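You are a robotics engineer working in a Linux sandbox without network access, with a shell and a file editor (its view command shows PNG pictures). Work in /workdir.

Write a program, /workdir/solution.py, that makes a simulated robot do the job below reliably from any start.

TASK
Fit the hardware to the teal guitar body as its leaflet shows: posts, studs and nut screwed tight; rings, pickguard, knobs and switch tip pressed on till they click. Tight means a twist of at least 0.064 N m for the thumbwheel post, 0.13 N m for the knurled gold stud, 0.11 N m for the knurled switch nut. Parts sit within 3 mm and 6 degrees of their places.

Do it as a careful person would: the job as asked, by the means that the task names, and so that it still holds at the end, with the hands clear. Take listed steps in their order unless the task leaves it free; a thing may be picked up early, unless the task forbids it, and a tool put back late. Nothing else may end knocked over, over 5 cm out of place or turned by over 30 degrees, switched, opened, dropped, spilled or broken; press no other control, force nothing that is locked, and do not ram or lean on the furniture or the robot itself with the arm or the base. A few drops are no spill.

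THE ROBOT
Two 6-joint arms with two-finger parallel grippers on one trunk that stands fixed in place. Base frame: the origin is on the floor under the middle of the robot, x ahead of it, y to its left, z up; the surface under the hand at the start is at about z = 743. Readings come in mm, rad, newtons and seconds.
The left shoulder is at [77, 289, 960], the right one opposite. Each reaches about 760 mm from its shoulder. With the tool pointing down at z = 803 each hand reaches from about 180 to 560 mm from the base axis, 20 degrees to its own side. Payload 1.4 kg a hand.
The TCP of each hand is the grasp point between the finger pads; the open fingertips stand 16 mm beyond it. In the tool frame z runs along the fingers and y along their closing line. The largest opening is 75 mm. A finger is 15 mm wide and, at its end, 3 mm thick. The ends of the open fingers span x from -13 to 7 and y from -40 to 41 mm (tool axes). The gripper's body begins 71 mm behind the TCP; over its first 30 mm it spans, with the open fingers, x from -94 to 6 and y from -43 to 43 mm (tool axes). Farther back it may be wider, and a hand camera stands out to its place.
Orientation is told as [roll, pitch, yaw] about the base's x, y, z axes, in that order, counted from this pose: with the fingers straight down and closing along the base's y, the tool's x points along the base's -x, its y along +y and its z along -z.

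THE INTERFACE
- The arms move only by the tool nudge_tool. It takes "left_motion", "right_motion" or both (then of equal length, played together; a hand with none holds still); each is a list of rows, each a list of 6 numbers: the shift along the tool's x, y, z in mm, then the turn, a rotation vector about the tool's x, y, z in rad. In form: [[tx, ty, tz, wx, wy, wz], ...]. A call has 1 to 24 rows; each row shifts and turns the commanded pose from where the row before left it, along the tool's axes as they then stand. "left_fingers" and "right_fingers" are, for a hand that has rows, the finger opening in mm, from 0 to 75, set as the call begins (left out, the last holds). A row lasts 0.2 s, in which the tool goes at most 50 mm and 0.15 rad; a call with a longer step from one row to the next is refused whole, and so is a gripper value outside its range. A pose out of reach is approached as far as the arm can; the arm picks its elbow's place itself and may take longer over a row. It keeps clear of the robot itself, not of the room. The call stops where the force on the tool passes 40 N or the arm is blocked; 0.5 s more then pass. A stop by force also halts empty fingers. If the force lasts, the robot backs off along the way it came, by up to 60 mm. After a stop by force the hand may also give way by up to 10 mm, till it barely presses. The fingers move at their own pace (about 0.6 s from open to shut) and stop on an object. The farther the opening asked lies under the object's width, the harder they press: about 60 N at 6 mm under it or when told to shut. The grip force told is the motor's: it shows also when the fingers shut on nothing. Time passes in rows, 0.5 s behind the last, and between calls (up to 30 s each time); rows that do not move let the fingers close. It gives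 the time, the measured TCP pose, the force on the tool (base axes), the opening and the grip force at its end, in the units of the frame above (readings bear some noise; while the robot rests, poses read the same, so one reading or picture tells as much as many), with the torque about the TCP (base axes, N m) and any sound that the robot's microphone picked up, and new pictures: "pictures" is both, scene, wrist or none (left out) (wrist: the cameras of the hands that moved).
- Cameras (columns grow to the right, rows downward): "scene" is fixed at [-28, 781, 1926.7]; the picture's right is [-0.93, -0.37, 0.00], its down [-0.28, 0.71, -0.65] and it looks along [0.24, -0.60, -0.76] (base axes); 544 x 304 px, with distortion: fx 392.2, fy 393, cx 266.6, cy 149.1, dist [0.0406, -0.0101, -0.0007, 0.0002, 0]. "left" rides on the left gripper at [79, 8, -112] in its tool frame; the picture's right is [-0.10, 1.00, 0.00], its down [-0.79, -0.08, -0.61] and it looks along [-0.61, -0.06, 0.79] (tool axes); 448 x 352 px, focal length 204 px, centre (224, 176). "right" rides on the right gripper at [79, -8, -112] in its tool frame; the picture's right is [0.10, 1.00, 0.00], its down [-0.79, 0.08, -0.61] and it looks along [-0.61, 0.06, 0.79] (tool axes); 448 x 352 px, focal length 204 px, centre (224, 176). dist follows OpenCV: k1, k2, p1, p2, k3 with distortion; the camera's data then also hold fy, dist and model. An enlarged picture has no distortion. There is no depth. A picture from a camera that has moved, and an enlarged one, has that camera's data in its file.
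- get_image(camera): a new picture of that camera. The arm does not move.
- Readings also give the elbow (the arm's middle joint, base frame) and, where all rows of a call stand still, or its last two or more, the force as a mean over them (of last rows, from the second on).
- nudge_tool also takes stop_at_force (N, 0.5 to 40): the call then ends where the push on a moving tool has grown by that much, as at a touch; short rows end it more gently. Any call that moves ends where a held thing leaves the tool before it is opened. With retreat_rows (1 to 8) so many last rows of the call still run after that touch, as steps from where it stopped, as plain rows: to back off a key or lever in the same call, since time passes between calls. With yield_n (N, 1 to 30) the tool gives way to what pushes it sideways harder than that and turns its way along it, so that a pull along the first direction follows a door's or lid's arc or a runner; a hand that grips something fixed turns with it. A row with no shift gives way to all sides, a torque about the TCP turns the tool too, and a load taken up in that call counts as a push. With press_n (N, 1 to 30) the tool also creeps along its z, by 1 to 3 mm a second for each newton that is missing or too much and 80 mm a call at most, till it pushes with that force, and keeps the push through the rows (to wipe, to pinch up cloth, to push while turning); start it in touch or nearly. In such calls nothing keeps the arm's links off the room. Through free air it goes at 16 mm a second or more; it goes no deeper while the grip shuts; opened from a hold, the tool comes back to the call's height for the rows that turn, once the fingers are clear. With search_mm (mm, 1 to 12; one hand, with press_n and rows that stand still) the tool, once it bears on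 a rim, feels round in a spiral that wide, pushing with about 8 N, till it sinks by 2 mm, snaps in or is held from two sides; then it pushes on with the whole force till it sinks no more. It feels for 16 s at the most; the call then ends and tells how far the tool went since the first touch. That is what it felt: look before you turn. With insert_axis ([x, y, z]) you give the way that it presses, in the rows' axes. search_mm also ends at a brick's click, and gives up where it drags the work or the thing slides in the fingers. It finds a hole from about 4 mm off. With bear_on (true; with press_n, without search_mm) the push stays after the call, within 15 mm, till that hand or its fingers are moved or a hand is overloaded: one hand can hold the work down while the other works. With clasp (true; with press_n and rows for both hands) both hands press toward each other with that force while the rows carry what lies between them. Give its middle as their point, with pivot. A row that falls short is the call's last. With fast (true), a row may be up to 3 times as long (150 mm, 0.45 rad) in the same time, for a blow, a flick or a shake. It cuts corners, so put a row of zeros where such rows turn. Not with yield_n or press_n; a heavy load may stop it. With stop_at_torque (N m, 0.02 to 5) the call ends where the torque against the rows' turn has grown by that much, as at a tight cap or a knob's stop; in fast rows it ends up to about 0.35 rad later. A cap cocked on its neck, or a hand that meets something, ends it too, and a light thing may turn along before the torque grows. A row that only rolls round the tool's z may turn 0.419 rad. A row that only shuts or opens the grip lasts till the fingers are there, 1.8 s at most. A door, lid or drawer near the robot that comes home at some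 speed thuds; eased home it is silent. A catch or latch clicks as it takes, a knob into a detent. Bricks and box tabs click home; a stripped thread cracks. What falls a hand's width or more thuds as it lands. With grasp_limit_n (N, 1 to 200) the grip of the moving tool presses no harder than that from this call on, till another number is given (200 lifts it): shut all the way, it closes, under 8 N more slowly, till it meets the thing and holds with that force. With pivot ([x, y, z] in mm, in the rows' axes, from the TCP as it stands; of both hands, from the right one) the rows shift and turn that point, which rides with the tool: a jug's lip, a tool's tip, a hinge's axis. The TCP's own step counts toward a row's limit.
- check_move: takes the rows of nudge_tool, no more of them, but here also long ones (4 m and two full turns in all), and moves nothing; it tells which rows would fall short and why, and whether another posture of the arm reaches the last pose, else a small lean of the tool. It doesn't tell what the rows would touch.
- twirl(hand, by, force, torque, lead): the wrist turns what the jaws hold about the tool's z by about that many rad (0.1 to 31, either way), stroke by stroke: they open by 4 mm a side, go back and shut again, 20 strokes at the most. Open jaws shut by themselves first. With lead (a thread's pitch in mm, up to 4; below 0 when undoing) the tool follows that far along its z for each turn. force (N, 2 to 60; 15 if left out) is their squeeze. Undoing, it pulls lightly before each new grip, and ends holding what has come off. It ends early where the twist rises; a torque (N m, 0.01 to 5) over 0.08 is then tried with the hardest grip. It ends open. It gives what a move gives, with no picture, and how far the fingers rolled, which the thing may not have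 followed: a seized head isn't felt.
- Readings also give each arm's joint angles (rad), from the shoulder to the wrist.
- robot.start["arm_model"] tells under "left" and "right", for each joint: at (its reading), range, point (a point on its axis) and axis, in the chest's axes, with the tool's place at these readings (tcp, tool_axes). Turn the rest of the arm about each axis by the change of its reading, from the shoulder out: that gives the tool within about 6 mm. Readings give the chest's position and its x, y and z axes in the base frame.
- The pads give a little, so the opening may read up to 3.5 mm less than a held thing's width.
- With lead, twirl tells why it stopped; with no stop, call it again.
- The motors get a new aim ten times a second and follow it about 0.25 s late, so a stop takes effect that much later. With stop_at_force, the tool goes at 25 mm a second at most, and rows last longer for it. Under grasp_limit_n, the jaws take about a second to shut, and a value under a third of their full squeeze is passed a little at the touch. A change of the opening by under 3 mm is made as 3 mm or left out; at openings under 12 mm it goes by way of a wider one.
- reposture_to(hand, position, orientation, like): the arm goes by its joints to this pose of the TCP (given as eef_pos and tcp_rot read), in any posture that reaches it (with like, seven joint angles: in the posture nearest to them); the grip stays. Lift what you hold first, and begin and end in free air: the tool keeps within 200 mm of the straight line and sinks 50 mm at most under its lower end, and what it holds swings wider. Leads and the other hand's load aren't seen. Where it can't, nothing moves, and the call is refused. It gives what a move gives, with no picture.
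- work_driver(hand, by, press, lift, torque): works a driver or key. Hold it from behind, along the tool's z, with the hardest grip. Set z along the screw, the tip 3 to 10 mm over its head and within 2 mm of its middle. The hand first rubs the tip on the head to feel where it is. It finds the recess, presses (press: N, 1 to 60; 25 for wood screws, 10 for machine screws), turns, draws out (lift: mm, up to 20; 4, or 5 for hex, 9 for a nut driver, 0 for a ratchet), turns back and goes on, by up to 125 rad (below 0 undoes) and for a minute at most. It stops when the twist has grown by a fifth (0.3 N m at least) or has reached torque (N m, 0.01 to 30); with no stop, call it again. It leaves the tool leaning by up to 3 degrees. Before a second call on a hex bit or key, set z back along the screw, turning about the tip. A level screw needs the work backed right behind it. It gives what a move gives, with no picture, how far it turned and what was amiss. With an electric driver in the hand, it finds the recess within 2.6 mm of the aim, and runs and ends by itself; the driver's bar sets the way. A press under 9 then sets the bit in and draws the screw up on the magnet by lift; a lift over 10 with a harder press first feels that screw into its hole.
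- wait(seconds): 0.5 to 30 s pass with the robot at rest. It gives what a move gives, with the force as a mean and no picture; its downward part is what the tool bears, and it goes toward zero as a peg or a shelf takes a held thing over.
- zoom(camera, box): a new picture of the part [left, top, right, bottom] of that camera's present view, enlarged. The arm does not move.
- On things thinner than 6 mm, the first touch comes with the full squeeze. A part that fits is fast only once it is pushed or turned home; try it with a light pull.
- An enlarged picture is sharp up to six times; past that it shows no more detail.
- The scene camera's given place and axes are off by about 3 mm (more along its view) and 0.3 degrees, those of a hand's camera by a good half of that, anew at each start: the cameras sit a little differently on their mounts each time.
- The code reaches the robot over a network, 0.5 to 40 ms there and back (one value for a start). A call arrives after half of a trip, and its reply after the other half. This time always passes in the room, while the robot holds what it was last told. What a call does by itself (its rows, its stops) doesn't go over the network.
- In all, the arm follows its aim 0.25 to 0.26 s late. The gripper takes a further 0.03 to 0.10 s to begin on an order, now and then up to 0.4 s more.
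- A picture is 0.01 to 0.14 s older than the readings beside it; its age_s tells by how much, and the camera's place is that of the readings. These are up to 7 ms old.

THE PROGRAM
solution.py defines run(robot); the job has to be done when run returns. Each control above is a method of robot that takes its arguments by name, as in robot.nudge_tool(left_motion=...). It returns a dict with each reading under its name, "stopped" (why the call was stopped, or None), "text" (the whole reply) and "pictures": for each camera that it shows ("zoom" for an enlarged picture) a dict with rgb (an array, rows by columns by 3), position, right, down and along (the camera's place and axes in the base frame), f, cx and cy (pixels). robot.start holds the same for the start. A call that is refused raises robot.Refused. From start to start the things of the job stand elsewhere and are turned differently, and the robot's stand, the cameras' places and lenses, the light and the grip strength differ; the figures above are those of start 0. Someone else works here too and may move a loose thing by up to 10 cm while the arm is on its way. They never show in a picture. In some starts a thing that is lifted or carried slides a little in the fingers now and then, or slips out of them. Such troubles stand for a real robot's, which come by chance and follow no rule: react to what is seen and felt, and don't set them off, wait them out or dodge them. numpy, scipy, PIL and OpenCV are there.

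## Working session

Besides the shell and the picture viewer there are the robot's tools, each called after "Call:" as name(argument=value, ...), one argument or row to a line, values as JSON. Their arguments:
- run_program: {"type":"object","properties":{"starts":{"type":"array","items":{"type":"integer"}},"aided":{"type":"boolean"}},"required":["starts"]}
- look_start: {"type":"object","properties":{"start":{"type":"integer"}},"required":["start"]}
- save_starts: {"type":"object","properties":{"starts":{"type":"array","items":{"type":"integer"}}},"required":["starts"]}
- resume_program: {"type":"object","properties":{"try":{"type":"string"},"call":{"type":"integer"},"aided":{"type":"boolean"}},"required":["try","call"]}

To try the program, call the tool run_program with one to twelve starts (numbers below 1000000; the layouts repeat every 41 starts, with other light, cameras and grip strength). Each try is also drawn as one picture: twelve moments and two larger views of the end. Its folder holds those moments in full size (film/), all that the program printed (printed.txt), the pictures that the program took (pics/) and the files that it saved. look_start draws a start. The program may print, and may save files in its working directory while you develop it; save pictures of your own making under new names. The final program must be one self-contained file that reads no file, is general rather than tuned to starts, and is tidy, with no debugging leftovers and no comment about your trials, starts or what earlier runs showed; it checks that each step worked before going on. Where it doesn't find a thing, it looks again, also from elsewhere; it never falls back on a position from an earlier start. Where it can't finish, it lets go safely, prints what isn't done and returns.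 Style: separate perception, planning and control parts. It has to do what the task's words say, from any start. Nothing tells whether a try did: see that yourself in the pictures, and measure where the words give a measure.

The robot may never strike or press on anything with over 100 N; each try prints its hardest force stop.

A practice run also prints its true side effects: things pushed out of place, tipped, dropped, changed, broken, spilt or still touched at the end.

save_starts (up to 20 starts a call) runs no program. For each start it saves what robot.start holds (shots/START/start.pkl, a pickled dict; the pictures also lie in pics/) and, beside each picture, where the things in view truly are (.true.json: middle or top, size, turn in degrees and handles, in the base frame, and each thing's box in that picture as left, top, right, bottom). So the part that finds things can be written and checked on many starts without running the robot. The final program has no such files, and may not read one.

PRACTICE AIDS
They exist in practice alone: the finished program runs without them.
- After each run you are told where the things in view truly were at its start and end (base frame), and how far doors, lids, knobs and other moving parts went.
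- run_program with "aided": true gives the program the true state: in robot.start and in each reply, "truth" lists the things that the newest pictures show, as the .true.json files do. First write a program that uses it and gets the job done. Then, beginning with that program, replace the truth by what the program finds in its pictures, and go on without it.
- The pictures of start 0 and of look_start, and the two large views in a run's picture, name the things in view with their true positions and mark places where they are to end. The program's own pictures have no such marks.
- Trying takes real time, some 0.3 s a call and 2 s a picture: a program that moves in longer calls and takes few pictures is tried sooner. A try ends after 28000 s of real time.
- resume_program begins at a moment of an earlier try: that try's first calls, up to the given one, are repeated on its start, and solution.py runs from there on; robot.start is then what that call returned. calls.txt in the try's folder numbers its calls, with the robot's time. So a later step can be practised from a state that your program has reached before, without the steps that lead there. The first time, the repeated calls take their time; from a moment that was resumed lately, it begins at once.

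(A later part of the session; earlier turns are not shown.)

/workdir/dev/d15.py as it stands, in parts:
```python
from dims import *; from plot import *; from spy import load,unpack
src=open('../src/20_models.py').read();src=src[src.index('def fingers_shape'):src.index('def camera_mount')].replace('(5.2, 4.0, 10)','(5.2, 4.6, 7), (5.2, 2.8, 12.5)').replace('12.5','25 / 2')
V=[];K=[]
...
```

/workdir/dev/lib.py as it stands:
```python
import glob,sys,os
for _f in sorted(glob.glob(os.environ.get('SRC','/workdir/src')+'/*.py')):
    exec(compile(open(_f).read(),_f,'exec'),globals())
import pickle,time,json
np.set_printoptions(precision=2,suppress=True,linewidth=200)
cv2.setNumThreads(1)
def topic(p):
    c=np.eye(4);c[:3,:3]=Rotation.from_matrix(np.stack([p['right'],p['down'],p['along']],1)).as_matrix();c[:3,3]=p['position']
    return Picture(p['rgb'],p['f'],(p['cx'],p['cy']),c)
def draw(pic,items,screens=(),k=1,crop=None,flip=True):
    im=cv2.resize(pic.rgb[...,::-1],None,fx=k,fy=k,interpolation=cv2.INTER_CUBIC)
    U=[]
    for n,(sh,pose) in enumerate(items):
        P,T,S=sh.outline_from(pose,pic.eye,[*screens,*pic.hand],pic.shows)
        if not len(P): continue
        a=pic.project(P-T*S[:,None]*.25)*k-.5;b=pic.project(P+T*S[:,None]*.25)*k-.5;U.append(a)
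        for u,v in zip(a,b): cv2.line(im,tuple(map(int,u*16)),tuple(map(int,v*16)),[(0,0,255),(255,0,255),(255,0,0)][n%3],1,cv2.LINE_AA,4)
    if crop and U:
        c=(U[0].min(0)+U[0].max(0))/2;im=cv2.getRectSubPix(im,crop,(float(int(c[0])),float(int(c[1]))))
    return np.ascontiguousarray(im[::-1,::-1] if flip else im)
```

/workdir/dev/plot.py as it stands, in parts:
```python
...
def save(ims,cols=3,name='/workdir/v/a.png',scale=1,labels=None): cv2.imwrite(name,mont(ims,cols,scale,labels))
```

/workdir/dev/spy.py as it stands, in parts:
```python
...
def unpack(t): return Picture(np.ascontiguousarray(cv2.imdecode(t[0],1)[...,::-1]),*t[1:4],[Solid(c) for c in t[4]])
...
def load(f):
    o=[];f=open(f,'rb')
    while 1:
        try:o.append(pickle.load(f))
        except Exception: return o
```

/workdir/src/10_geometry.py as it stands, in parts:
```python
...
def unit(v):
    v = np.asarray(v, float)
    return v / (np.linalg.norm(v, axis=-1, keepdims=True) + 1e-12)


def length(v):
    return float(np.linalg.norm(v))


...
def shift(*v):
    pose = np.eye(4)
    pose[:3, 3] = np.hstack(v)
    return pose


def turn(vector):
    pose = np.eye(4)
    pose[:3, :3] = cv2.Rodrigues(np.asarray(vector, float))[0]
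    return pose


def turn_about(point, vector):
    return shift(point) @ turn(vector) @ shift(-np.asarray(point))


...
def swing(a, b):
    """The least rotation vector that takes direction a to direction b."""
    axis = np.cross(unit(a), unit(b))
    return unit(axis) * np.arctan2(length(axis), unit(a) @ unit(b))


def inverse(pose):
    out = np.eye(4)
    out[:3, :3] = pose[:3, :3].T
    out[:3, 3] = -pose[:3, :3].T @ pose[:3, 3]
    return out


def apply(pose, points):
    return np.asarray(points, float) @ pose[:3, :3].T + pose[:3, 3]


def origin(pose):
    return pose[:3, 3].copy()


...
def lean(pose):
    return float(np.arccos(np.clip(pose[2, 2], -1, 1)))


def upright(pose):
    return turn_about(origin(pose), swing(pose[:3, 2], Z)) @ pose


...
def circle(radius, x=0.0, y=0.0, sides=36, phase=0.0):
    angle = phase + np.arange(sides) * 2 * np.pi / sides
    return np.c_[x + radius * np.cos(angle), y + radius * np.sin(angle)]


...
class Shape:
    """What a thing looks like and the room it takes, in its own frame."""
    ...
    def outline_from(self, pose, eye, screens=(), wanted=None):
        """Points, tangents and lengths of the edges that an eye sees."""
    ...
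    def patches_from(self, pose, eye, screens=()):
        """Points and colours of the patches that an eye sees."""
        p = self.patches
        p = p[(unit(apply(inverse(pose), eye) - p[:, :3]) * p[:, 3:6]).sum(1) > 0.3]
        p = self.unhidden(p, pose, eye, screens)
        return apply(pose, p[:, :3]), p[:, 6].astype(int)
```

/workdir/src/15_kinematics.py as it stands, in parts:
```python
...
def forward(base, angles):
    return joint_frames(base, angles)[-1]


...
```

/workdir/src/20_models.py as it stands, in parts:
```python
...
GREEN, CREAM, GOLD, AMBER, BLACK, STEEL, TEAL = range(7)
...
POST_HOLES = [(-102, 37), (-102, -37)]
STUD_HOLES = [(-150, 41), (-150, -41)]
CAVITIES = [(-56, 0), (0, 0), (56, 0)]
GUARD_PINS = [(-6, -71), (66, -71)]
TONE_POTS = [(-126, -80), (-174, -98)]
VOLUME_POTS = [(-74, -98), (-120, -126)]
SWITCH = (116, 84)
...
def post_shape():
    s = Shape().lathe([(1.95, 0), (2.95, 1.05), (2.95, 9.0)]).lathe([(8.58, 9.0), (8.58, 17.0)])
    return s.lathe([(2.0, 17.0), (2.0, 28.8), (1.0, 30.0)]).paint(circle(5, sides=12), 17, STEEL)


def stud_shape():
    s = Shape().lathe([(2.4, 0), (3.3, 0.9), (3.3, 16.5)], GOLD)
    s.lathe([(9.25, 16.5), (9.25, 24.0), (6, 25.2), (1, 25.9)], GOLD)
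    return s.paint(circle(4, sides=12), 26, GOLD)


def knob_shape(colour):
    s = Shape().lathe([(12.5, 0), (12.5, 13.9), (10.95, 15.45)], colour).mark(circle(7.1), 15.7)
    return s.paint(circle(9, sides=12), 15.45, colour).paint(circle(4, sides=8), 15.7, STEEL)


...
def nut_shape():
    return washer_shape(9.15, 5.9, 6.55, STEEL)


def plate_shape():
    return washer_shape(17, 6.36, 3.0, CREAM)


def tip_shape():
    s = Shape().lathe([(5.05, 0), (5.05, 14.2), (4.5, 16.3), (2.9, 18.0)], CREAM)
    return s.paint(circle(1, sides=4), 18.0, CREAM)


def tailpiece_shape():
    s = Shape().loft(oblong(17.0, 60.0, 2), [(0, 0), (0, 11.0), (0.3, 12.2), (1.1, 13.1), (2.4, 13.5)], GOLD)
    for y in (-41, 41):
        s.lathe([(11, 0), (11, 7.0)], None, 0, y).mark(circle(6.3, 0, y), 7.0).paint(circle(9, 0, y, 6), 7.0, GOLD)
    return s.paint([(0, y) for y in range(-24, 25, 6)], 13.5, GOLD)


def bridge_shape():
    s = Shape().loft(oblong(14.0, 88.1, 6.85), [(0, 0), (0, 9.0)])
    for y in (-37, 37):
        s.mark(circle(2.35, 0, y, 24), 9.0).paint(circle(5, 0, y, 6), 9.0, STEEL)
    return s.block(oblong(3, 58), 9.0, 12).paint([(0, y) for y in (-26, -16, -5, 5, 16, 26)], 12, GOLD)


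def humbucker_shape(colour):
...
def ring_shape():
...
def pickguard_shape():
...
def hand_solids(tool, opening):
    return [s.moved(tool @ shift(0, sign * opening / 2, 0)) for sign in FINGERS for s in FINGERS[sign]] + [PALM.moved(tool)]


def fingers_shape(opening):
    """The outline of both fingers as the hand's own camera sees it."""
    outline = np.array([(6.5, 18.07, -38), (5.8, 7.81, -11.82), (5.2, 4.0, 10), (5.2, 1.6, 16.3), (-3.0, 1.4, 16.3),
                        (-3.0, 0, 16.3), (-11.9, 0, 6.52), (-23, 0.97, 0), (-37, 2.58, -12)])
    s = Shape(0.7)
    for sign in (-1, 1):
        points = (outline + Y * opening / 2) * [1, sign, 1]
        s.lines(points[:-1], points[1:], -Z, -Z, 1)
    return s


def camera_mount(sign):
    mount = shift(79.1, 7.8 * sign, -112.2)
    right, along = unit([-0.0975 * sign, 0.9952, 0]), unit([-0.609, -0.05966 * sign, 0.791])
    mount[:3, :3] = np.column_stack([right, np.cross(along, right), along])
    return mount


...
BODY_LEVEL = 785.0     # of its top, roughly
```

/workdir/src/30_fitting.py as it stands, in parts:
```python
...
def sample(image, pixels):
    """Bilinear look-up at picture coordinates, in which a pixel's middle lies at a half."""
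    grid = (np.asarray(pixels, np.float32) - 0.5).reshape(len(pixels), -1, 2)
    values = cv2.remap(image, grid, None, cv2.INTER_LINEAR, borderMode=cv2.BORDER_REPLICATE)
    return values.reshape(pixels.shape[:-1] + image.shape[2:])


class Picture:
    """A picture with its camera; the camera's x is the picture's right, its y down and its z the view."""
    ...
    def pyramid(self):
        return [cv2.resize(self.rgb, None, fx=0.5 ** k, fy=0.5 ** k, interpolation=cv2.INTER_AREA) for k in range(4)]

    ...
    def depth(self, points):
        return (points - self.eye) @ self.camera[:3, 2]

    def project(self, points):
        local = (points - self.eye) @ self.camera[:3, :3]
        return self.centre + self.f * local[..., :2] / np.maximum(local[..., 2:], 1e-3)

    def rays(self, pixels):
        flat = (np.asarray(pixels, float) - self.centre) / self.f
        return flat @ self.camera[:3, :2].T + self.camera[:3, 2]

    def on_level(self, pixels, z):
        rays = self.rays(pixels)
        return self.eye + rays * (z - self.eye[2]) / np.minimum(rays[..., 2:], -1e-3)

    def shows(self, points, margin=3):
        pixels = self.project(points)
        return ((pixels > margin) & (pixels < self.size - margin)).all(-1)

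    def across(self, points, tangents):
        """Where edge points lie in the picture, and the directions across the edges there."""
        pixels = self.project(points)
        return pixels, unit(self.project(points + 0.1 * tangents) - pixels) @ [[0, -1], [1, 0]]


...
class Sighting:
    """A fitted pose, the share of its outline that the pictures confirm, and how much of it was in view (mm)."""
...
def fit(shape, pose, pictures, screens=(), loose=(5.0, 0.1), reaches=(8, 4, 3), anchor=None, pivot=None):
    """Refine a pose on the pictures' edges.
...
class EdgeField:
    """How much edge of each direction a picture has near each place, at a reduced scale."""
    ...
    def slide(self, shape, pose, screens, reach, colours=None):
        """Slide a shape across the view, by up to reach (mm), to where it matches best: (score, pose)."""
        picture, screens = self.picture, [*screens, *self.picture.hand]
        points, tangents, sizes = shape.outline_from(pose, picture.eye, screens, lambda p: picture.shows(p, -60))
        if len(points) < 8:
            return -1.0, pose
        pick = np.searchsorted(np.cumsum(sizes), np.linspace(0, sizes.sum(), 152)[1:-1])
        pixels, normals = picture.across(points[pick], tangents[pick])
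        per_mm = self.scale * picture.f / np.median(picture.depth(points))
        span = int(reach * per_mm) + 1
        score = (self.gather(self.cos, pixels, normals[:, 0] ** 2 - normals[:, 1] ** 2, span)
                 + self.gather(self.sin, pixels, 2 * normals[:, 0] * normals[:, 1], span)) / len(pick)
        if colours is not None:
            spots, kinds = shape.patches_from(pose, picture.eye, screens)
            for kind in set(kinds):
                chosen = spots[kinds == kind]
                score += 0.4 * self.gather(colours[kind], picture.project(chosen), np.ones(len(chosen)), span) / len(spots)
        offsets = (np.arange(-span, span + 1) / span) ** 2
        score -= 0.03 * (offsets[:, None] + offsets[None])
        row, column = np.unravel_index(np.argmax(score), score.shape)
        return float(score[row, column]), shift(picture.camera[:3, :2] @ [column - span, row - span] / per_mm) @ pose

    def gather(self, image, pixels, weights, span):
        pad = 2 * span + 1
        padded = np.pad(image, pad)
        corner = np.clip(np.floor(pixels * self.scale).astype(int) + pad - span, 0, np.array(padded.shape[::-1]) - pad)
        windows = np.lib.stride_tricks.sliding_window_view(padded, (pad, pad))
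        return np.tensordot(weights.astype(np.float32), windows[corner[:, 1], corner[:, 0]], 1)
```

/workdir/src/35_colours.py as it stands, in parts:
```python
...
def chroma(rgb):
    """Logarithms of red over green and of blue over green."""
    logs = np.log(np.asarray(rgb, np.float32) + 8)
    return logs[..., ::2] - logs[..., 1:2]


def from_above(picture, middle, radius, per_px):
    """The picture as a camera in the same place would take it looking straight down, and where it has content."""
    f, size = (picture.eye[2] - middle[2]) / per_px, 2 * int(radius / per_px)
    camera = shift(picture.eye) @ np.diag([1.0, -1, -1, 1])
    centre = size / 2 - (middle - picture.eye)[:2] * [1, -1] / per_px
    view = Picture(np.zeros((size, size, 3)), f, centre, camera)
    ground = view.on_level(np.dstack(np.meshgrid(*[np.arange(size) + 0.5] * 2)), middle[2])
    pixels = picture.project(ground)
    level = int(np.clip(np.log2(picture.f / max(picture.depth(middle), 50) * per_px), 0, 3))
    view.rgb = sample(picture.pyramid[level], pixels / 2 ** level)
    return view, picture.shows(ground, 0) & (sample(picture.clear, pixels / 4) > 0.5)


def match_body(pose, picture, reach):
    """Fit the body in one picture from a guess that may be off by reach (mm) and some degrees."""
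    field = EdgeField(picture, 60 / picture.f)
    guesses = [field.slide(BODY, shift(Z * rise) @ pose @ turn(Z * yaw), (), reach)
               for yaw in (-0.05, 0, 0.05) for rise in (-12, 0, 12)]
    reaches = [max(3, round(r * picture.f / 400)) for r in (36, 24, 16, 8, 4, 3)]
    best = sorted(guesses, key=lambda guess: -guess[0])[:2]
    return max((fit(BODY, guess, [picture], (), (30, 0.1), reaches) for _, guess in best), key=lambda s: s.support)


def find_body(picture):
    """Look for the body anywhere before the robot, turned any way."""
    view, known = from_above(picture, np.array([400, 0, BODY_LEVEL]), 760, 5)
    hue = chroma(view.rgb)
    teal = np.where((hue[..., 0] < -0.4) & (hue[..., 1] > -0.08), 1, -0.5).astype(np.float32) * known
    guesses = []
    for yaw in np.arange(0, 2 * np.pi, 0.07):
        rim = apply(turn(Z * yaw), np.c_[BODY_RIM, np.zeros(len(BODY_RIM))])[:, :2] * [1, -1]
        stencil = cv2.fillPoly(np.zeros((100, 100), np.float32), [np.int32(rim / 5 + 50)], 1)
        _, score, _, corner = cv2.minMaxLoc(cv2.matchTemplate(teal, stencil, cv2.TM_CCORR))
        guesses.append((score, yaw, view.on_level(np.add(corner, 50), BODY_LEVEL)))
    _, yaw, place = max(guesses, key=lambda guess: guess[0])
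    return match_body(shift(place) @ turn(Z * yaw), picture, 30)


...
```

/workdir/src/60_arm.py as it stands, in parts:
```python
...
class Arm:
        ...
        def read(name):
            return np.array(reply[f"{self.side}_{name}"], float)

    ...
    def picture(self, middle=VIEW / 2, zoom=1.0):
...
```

View /workdir/v/a.png

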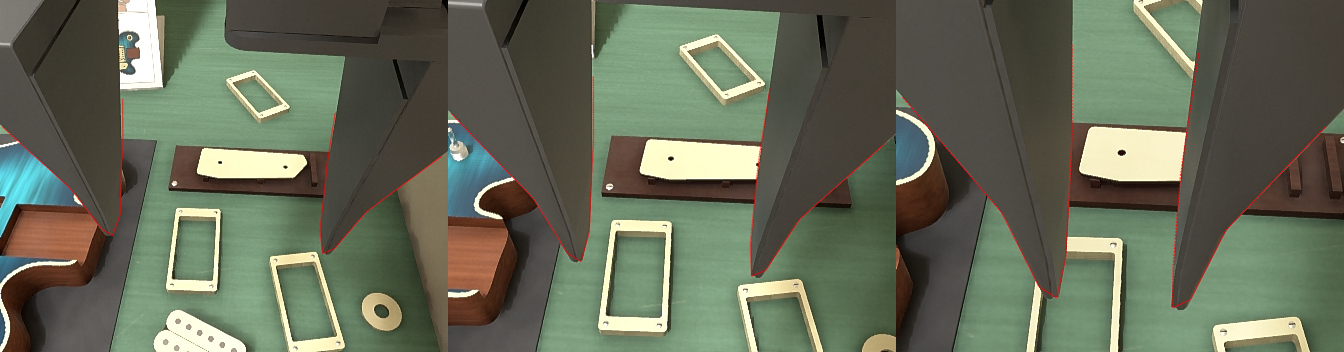

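```bash
cd /workdir && python - <<'E'
p='src/20_models.py';s=open(p).read()
i=s.index("    outline = np.array([(6.5, 18.07");j=s.index("    s = Shape(0.7)")
s=s[:i]+'''    outline = np.array([(6.5, 18.2, -38), (5.8, 7.85, -11.64), (5.2, 4.8, 7), (5.2, 3.9, 12.5), (5.2, 0.66, 16.3),
                        (-4.35, 0.22, 16.3), (-16.76, 0.22, 2.65), (-23, 0.66, 0), (-37, 1.98, -12)])
'''+s[j:]
s+='''

class Kind:
    """A kind of part, how it can lie and be held, and how it is made fast.

    folds: its rotational symmetry, 0 if round. lying: the turns about its y with which it can rest on a table.
    grips: (x, y, yaw of the hand). width: between the fingers. floor: the lowest the fingers may reach on it.
    entry: how far above its seat it first meets the body. torque (N m) is for screwed parts.
    """

    def __init__(self, name, shape, folds, width, floor, entry, lying=(), grips=None, clicks=False, torque=0.0,
                 two_faced=False):
        self.name, self.shape, self.folds, self.width, self.floor, self.entry = name, shape, folds, width, floor, entry
        self.lying, self.clicks, self.torque, self.two_faced = np.radians(lying), clicks, torque, two_faced
        self.grips = grips or [(0, 0, yaw) for yaw in np.arange(24) * np.pi / 12]
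        self.colours = sorted(set(shape.patches[:, 6].astype(int)))


def across(*places):
    return [(0, y, yaw) for y in places for yaw in (-np.pi / 2, np.pi / 2)]


POST = Kind("thumbwheel post", post_shape(), 0, 17.2, 8.0, 9.5, [90], torque=0.064)
STUD = Kind("gold stud", stud_shape(), 0, 18.5, 17.3, 17.0, [70, 90, 180], torque=0.13)
NUT = Kind("switch nut", nut_shape(), 0, 18.3, 1.0, 25.2, [90], torque=0.11, two_faced=True)
TAILPIECE = Kind("tailpiece", tailpiece_shape(), 2, 17.0, 3.0, 3.1, [90, 180], across(0, -14, 14))
BRIDGE = Kind("bridge", bridge_shape(), 2, 14.0, 1.8, 13.0, [90, 180], across(0, -16, 16))
HUMBUCKERS = [Kind(f"{name} humbucker", humbucker_shape(colour), 2, 37.0, 14.5, 13.0, [90, 180], across(0, -14, 14))
              for name, colour in (("black", BLACK), ("silver", STEEL), ("cream", CREAM))]
RING = Kind("pickup ring", ring_shape(), 2, 46.0, 1.8, 10.0, [], across(0, -12, 12, -30, 30), clicks=True)
PICKGUARD = Kind("pickguard", pickguard_shape(), 1, 38.0, 0.0, 6.0, [],
                 [(x, 0.6 + 0.052 * x, 0.052 + yaw) for x in (0, -20) for yaw in (0, np.pi)], clicks=True)
TONE_KNOB, VOLUME_KNOB = (Kind(f"{name} knob", knob_shape(colour), 0, 25.0, 3.0, 11.0, [90, 180], clicks=True)
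                          for name, colour in (("black", BLACK), ("amber", AMBER)))
PLATE = Kind("switch plate", plate_shape(), 0, 34.0, 0.0, 28.2, two_faced=True)
TIP = Kind("switch tip", tip_shape(), 0, 10.1, 4.0, 12.0, [90], clicks=True)

# The leaflet's steps: what goes where, as the seated part's pose in the body's frame.
STEPS = [(kind, shift(*place, height)) for kind, places, height in [
    (POST, POST_HOLES, -8.6), (TAILPIECE, [np.mean(STUD_HOLES, 0)], 0), (STUD, STUD_HOLES, -9.5),
    (BRIDGE, [np.mean(POST_HOLES, 0)], 8.4), *[(kind, [place], -13) for kind, place in zip(HUMBUCKERS, CAVITIES)],
    (RING, CAVITIES, 0), (PICKGUARD, [np.mean(GUARD_PINS, 0)], 6), (TONE_KNOB, TONE_POTS, 3),
    (VOLUME_KNOB, VOLUME_POTS, 3), (PLATE, [SWITCH], 0), (NUT, [SWITCH], 3), (TIP, [SWITCH], 16)] for place in places]
'''
open(p,'w').write(s)
p='src/35_colours.py';s=open(p).read()
i=s.index("def from_above");j=s.index("def match_body");s=s[:i]+s[j:]
s=s.replace("view, known = from_above(picture, np.array([400, 0, BODY_LEVEL]), 760, 5)","view = picture.from_above(np.array([400, 0, BODY_LEVEL]), (600, 760), 5)").replace("* known","* view.filled")
open(p,'w').write(s)
p='src/30_fitting.py';s=open(p).read()
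s=s.replace('''    def across(self, points, tangents):''','''    def restaged(self, camera, middle, half, per_px):
        """What a camera in the same place, turned another way, shows of so many mm round a point."""
        size = 2 * np.int32(np.ones(2) * half / per_px)
        local = apply(inverse(camera), middle)
        view = Picture(np.zeros((*size[::-1], 0)), local[2] / per_px, size / 2 - local[:2] / per_px, camera, self.hand)
        points = self.eye + view.rays(np.dstack(np.meshgrid(*[np.arange(n) + 0.5 for n in size])))
        pixels = np.clip(self.project(points), -1e4, 1e4)
        level = int(np.clip(np.log2(self.f / max(self.depth(middle), 50) * per_px) + 0.3, 0, 3))
        view.rgb = sample(self.pyramid[level], pixels / 2 ** level)
        view.filled = self.shows(points, 0) & (sample(self.clear, pixels / 4) > 0.5)
        return view

    def from_above(self, middle, half, per_px):
        return self.restaged(shift(self.eye) @ np.diag([1.0, -1, -1, 1]), middle, half, per_px)

    def toward(self, middle, half, per_px):
        camera = turn_about(self.eye, swing(self.camera[:3, 2], middle - self.eye)) @ self.camera
        return self.restaged(camera, middle, half, per_px)

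    def across(self, points, tangents):''')
s=s.replace("""            for kind in set(kinds):
                chosen = spots[kinds == kind]
                score += 0.4 * self.gather(colours[kind],""","""            for kind in set(kinds):
                chosen = spots[kinds == kind]
                score += 0.4 * self.gather(colours[..., kind],""")
open(p,'w').write(s)
E
cat > src/37_parts.py <<'E'
# =====================================================================================================
# PERCEPTION 3: finding the parts
# =====================================================================================================

# For each colour, its range in redness, blueness and brightness (logarithms, against the table's green).
COLOUR_RANGES = np.array([
    [(-0.08, 0.08), (-0.14, 0.09), (-1.5, 0.6)], [(0.20, 0.37), (-0.17, 0.07), (-0.3, 2)],
    [(0.33, 0.53), (-2.0, -0.42), (-1.3, 2)], [(0.54, 2.0), (-2.0, -0.35), (-1.3, 2)],
    [(0.15, 0.34), (0.04, 0.30), (-4, -0.6)], [(0.15, 0.33), (0.07, 0.30), (-0.25, 2)],
    [(-3, -0.12), (0.10, 2), (-2, 2)]], np.float32)
COLOUR_BLUR = np.array([0.05, 0.08, 0.25], np.float32)


class Palette:
    """Tells colours apart in one picture, whose cast and exposure it takes from the green table."""

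    def __init__(self, picture):
        shades = self.shades(picture.pyramid[2].reshape(-1, 3))
        green = (np.abs(shades[:, :2] + [0.2, 0.24]) < [0.11, 0.15]).all(1)
        usual = np.array([-0.18, -0.23, np.log(125)], np.float32)
        self.green = np.median(shades[green], axis=0) if green.mean() > 0.06 else usual

    @staticmethod
    def shades(rgb):
        return np.concatenate([chroma(rgb), np.log(np.float32(rgb[..., 1:2]) + 8)], -1)

    def __call__(self, rgb):
        """How well each pixel goes with each colour, from 0 to 1."""
        shades = (self.shades(rgb) - self.green)[..., None, :]
        beyond = (shades - np.clip(shades, COLOUR_RANGES[..., 0], COLOUR_RANGES[..., 1])) / COLOUR_BLUR
        likeness = np.exp(-(beyond ** 2).sum(-1))
        likeness[..., CREAM] = np.maximum(likeness[..., CREAM], 0.8 * (rgb[..., :2].min(-1) > 245))
        return likeness


class Find:
    """A part as seen in a picture; its merit tells how well both edges and colours agree."""

    def __init__(self, kind, sighting, picture, palette, screens=()):
        self.kind, self.pose, self.support, self.merit = kind, sighting.pose, sighting.support, 0.0
        self.middle = apply(self.pose, kind.shape.middle)
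        spots, colours = kind.shape.patches_from(self.pose, picture.eye, [*screens, *picture.hand])
        shown = picture.shows(spots)
        self.share = sighting.seen / max(kind.shape.outline_from(self.pose, picture.eye)[2].sum(), 1)
        self.hue = 0.6
        if shown.sum() > 2:
            likeness = palette(sample(picture.smooth, picture.project(spots[shown])))
            self.hue = likeness[np.arange(len(likeness)), colours[shown]].mean()
        self.merit = self.support * (0.55 + 0.45 * min(self.hue / 0.8, 1)) * min(0.5 + self.share / 1.6, 1)


def resting(kind, place, yaw=0.0, tipped=0.0):
    """The pose of a part that rests on a level surface, its middle over a place on it."""
    pose = turn(Z * yaw) @ turn(Y * tipped)
    return shift(place - np.r_[apply(pose, kind.shape.middle)[:2], apply(pose, kind.shape.corners)[:, 2].min()]) @ pose


def locate(kind, guesses, picture, palette, reach, loose, screens=(), tries=1):
    """The best fit of a part from guesses that may be off by reach (mm) across the view."""
    shape = kind.shape
    middle = apply(guesses[0], shape.middle)
    if picture.depth(middle) < 40:
        return Find(kind, Sighting(guesses[0]), picture, palette)
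    grain = 0.35 + shape.radius / 55
    coarse, fine = (picture.toward(middle, shape.radius + reach + 4, per_px) for per_px in (grain, grain / 2))
    field, colours = EdgeField(coarse, 1), palette(coarse.rgb)
    slid = sorted((field.slide(shape, guess, screens, reach, colours) for guess in guesses), key=lambda s: -s[0])
    finds = []
    for _, guess in slid[:tries]:
        sighting = fit(shape, guess, [fine], screens, loose, (6, 3, 2))
        if picture.f / picture.depth(middle) > 2.5 / grain:
            sharp = fit(shape, sighting.pose, [picture], screens, loose, (4, 3), anchor=guess)
            sighting.pose = sharp.pose
        finds.append(Find(kind, sighting, picture, palette, screens))
    return max(finds, key=lambda find: find.merit)


def variations(kind, pose, yaws=(), leans=()):
    """A pose, and others turned about the vertical or leaning all ways."""
    middle = apply(pose, kind.shape.middle)
    turns = [Z * yaw * sign for yaw in yaws for sign in (-1, 1) if kind.folds or lean(pose) > 0.2]
    turns += [np.r_[way, 0] for angle in leans for way in circle(angle, sides=8)]
    return [pose] + [turn_about(middle, vector) @ pose for vector in turns]


def stencil(kind, pose, per_px):
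    """A part's shadow from above as a filter that answers 1 to its colour within and none around."""
    size = 2 * int((kind.shape.radius + 8) / per_px) + 1
    mask = np.zeros((size, size), np.uint8)
    for solid in kind.shape.solids:
        corners = apply(pose, solid.corners)[:, :2] * [1, -1] / per_px + size // 2
        cv2.fillConvexPoly(mask, cv2.convexHull(np.int32(corners.round())), 1)
    rim = cv2.dilate(mask, None, iterations=3) - cv2.dilate(mask, None)
    return np.float32(mask / mask.sum() - 0.7 * rim / rim.sum())


def likely_places(kind, view, colours, allowed, level, tipped):
    """Poses at which the view from above has a patch of a part's colour and outline."""
    per_px = (view.eye[2] - level) / view.f
    paint = np.float32(colours[..., kind.colours].max(-1) * view.filled)
    steps = 1 if not (kind.folds or tipped) else 12 if not kind.folds else 32
    yaws = (np.arange(steps) * 2 * np.pi / steps)[:steps // (kind.folds or 1)]
    scores = np.array([cv2.filter2D(paint, -1, stencil(kind, resting(kind, 0 * Z, yaw, tipped), per_px)) for yaw in yaws])
    best, poses = np.float32(scores.max(0) * allowed), []
    rise = apply(resting(kind, 0 * Z, 0, tipped), kind.shape.middle)[2] * 1.2
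    while len(poses) < 6:
        _, score, _, (column, row) = cv2.minMaxLoc(best)
        if score < 0.27:
            break
        place = view.on_level([column + 0.5, row + 0.5], level + rise) - Z * rise
        poses.append(resting(kind, place, yaws[scores[:, row, column].argmax()], tipped))
        cv2.circle(best, (column, row), int(0.75 * kind.shape.radius / per_px + 3), 0, -1)
    return poses


def search(kinds, picture, level, wanted, screens=(), toppled=False):
    """All that looks like one of these parts on a level; wanted tells for places on it whether to look there."""
    palette = Palette(picture)
    corners = np.clip(picture.on_level([(0, 0), (1, 0), (0, 1), (1, 1)] * picture.size, level), [100, -900, 0], [950, 900, 2e3])
    view = picture.from_above((corners.min(0) + corners.max(0)) / 2, np.ptp(corners, axis=0)[:2] / 2 + 10, 2.0)
    colours = palette(view.rgb)
    allowed = view.filled & wanted(view.on_level(np.dstack(np.meshgrid(*map(np.arange, view.size))), level))
    finds = []
    for kind in kinds:
        for tipped in [0, *kind.lying] if toppled else [0]:
            for pose in likely_places(kind, view, colours, allowed, level, tipped):
                guesses = variations(kind, pose, (0.06, 0.12, 0.2) if kind.folds else (0.25, 0.5, np.pi / 2, np.pi),
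                                     (0.3, 0.6) if toppled and not tipped else ())
                if kind is PICKGUARD:
                    guesses += [shift(unit(picture.eye - origin(pose)) * 15) @ guess for guess in guesses]
                finds.append(locate(kind, guesses, picture, palette, 5 + kind.shape.radius / 6,
                                    ((6, 6, 2), 0.2 if toppled else (0.015, 0.015, 0.2)), screens, 1 + toppled))
    return [find for find in finds if find.merit > 0.45]
E
cd dev && cat > d19.py <<'E'
from spy import *; from plot import *
for st in (1,2,4):
  L,S=pickle.load(open(f'../runs/010_start{st}/log.pkl','rb'));start,g=pickle.load(open(f'../runs/010_start{st}/start.pkl','rb'));D=pickle.load(open('D10.pkl','rb'))
  for side,sg in (('right',-1),('left',1)):
    p=start['pictures'][side];M=camera_mount(sg);s=fit(fingers_shape(75),np.eye(4),[Picture(p['rgb'],p['f'],(p['cx'],p['cy']),M)],(),(2,1e-4),(5,3,2),pivot=Z*10);M=inverse(s.pose)@M;o=[]
    for p in [p for p in S if p['side']==side and p['tag']=='press' and 2.5<L[p['i']]['r'][side+'_mean force'][2]][::3]:
        T=forward([60,300*sg,960],L[p['i']]['q']);pic=Picture(p['rgb'],p['f'],(p['cx'],p['cy']),T@M,hand_solids(T,0));r=D[st,side][0];b=match_body(upright(r['cam']@r['cg']),pic,25)
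        if b.support>.6:o.append(round(origin(inverse(b.pose)@T)[2],1))
    print(st,side,origin(s.pose),'TCP height at touch',*o)
E
python d19.py
cat > d20.py <<'E'
from spy import *; from plot import *
KINDS=list(dict.fromkeys(k for k,_ in STEPS));ims=[];lab=[]
for st in map(int,sys.argv[1:]):
    t=time.time();F=[]
    for d in load(f'../runs/011_start{st}/pics.pkl'):
        if d['tag']!='survey': continue
        p=unpack(d['pic']);G=d['G']
        def wanted(P):
            b=apply(inverse(G),P);return ~((abs(b[...,0]+30)<200)&(abs(b[...,1])<150))&(b[...,0]<480)&(P[...,0]>150)&(P[...,0]<830)
        for f in search(KINDS,p,G[2,3]-45,wanted): f.pic=p;F.append(f)
    F.sort(key=lambda f:-f.merit);K=[]
    for f in F:
        same=[k for k in K if length((k.middle-f.middle)[:2])<12]
        if same: same[0].o.append(f)
        else: f.o=[];K.append(f)
    print(st,round(time.time()-t),'s')
    for k in KINDS: print('  ',k.name,*['%.2f(%s)'%(f.merit,' '.join(('' if o.kind is k else o.kind.name[:3])+'%.0f'%(o.merit*100) for o in f.o)) for f in K if f.kind is k])
    for f in K:
        if f.merit<.75: v=f.pic.toward(f.middle,f.kind.shape.radius*1.3,f.kind.shape.radius*1.3/60);ims.append(draw(v,[(f.kind.shape,f.pose)]));lab.append('%s %.2f'%(f.kind.name[-9:],f.merit))
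save(ims[:60],12,labels=lab)
E
python d20.py 15 1
```

```text
1 right [ 2.07  0.56 -2.37] TCP height at touch 16.4 16.4 16.4 16.4
1 left [-0.23  0.97 -1.24] TCP height at touch 16.9 16.9 16.9 16.9
2 right [-1.13  1.98  2.99] TCP height at touch 16.7 16.7 16.7
2 left [-0.46 -0.38 -1.29] TCP height at touch 16.3
4 right [ 1.6   0.47 -3.13] TCP height at touch 16.2 16.2 16.2 16.2
4 left [ 0.44  2.28 -1.06] TCP height at touch 16.4
15 34 s
   thumbwheel post 0.75(66 59) 0.72(63 swi56 swi49)
   tailpiece 0.86(79)
   gold stud 0.74(70 69) 0.56(46 46)
   bridge 0.84(73) 0.51() 0.48() 0.45()
   black humbucker 0.83(79 cre52 cre48)
   silver humbucker 0.83(76 cre51) 0.45()
   cream humbucker 0.78()
   pickup ring 0.98(97) 0.95(90) 0.84(74)
   pickguard 0.98(98) 0.46()
   black knob 0.87(80 70) 0.79(70 67)
   amber knob 0.79() 0.78(77 72)
   switch plate 0.90(74)
   switch nut 0.73()
   switch tip 0.85(79 67)
1 25 s
   thumbwheel post 0.75(64 60) 0.72(72 67 swi47 swi46)
   tailpiece 0.88(86 81)
   gold stud 0.79(73 69) 0.63(57)
   bridge 0.74() 0.55() 0.50() 0.47() 0.47() 0.46()
   black humbucker
   silver humbucker 0.91(76 cre52 cre51) 0.82(bla76 bla74 cre58 cre49) 0.46()
   cream humbucker 0.87(sil84 sil79 63)
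   pickup ring 0.98(94) 0.96(86) 0.93(93)
   pickguard 0.99(96) 0.53() 0.46()
   black knob 0.75(68 amb65) 0.74(70 69 amb63)
   amber knob 0.84(84 83) 0.77(75 71)
   switch plate 0.85(83)
   switch nut 0.79(70)
   switch tip 0.73(72) 0.47()
```

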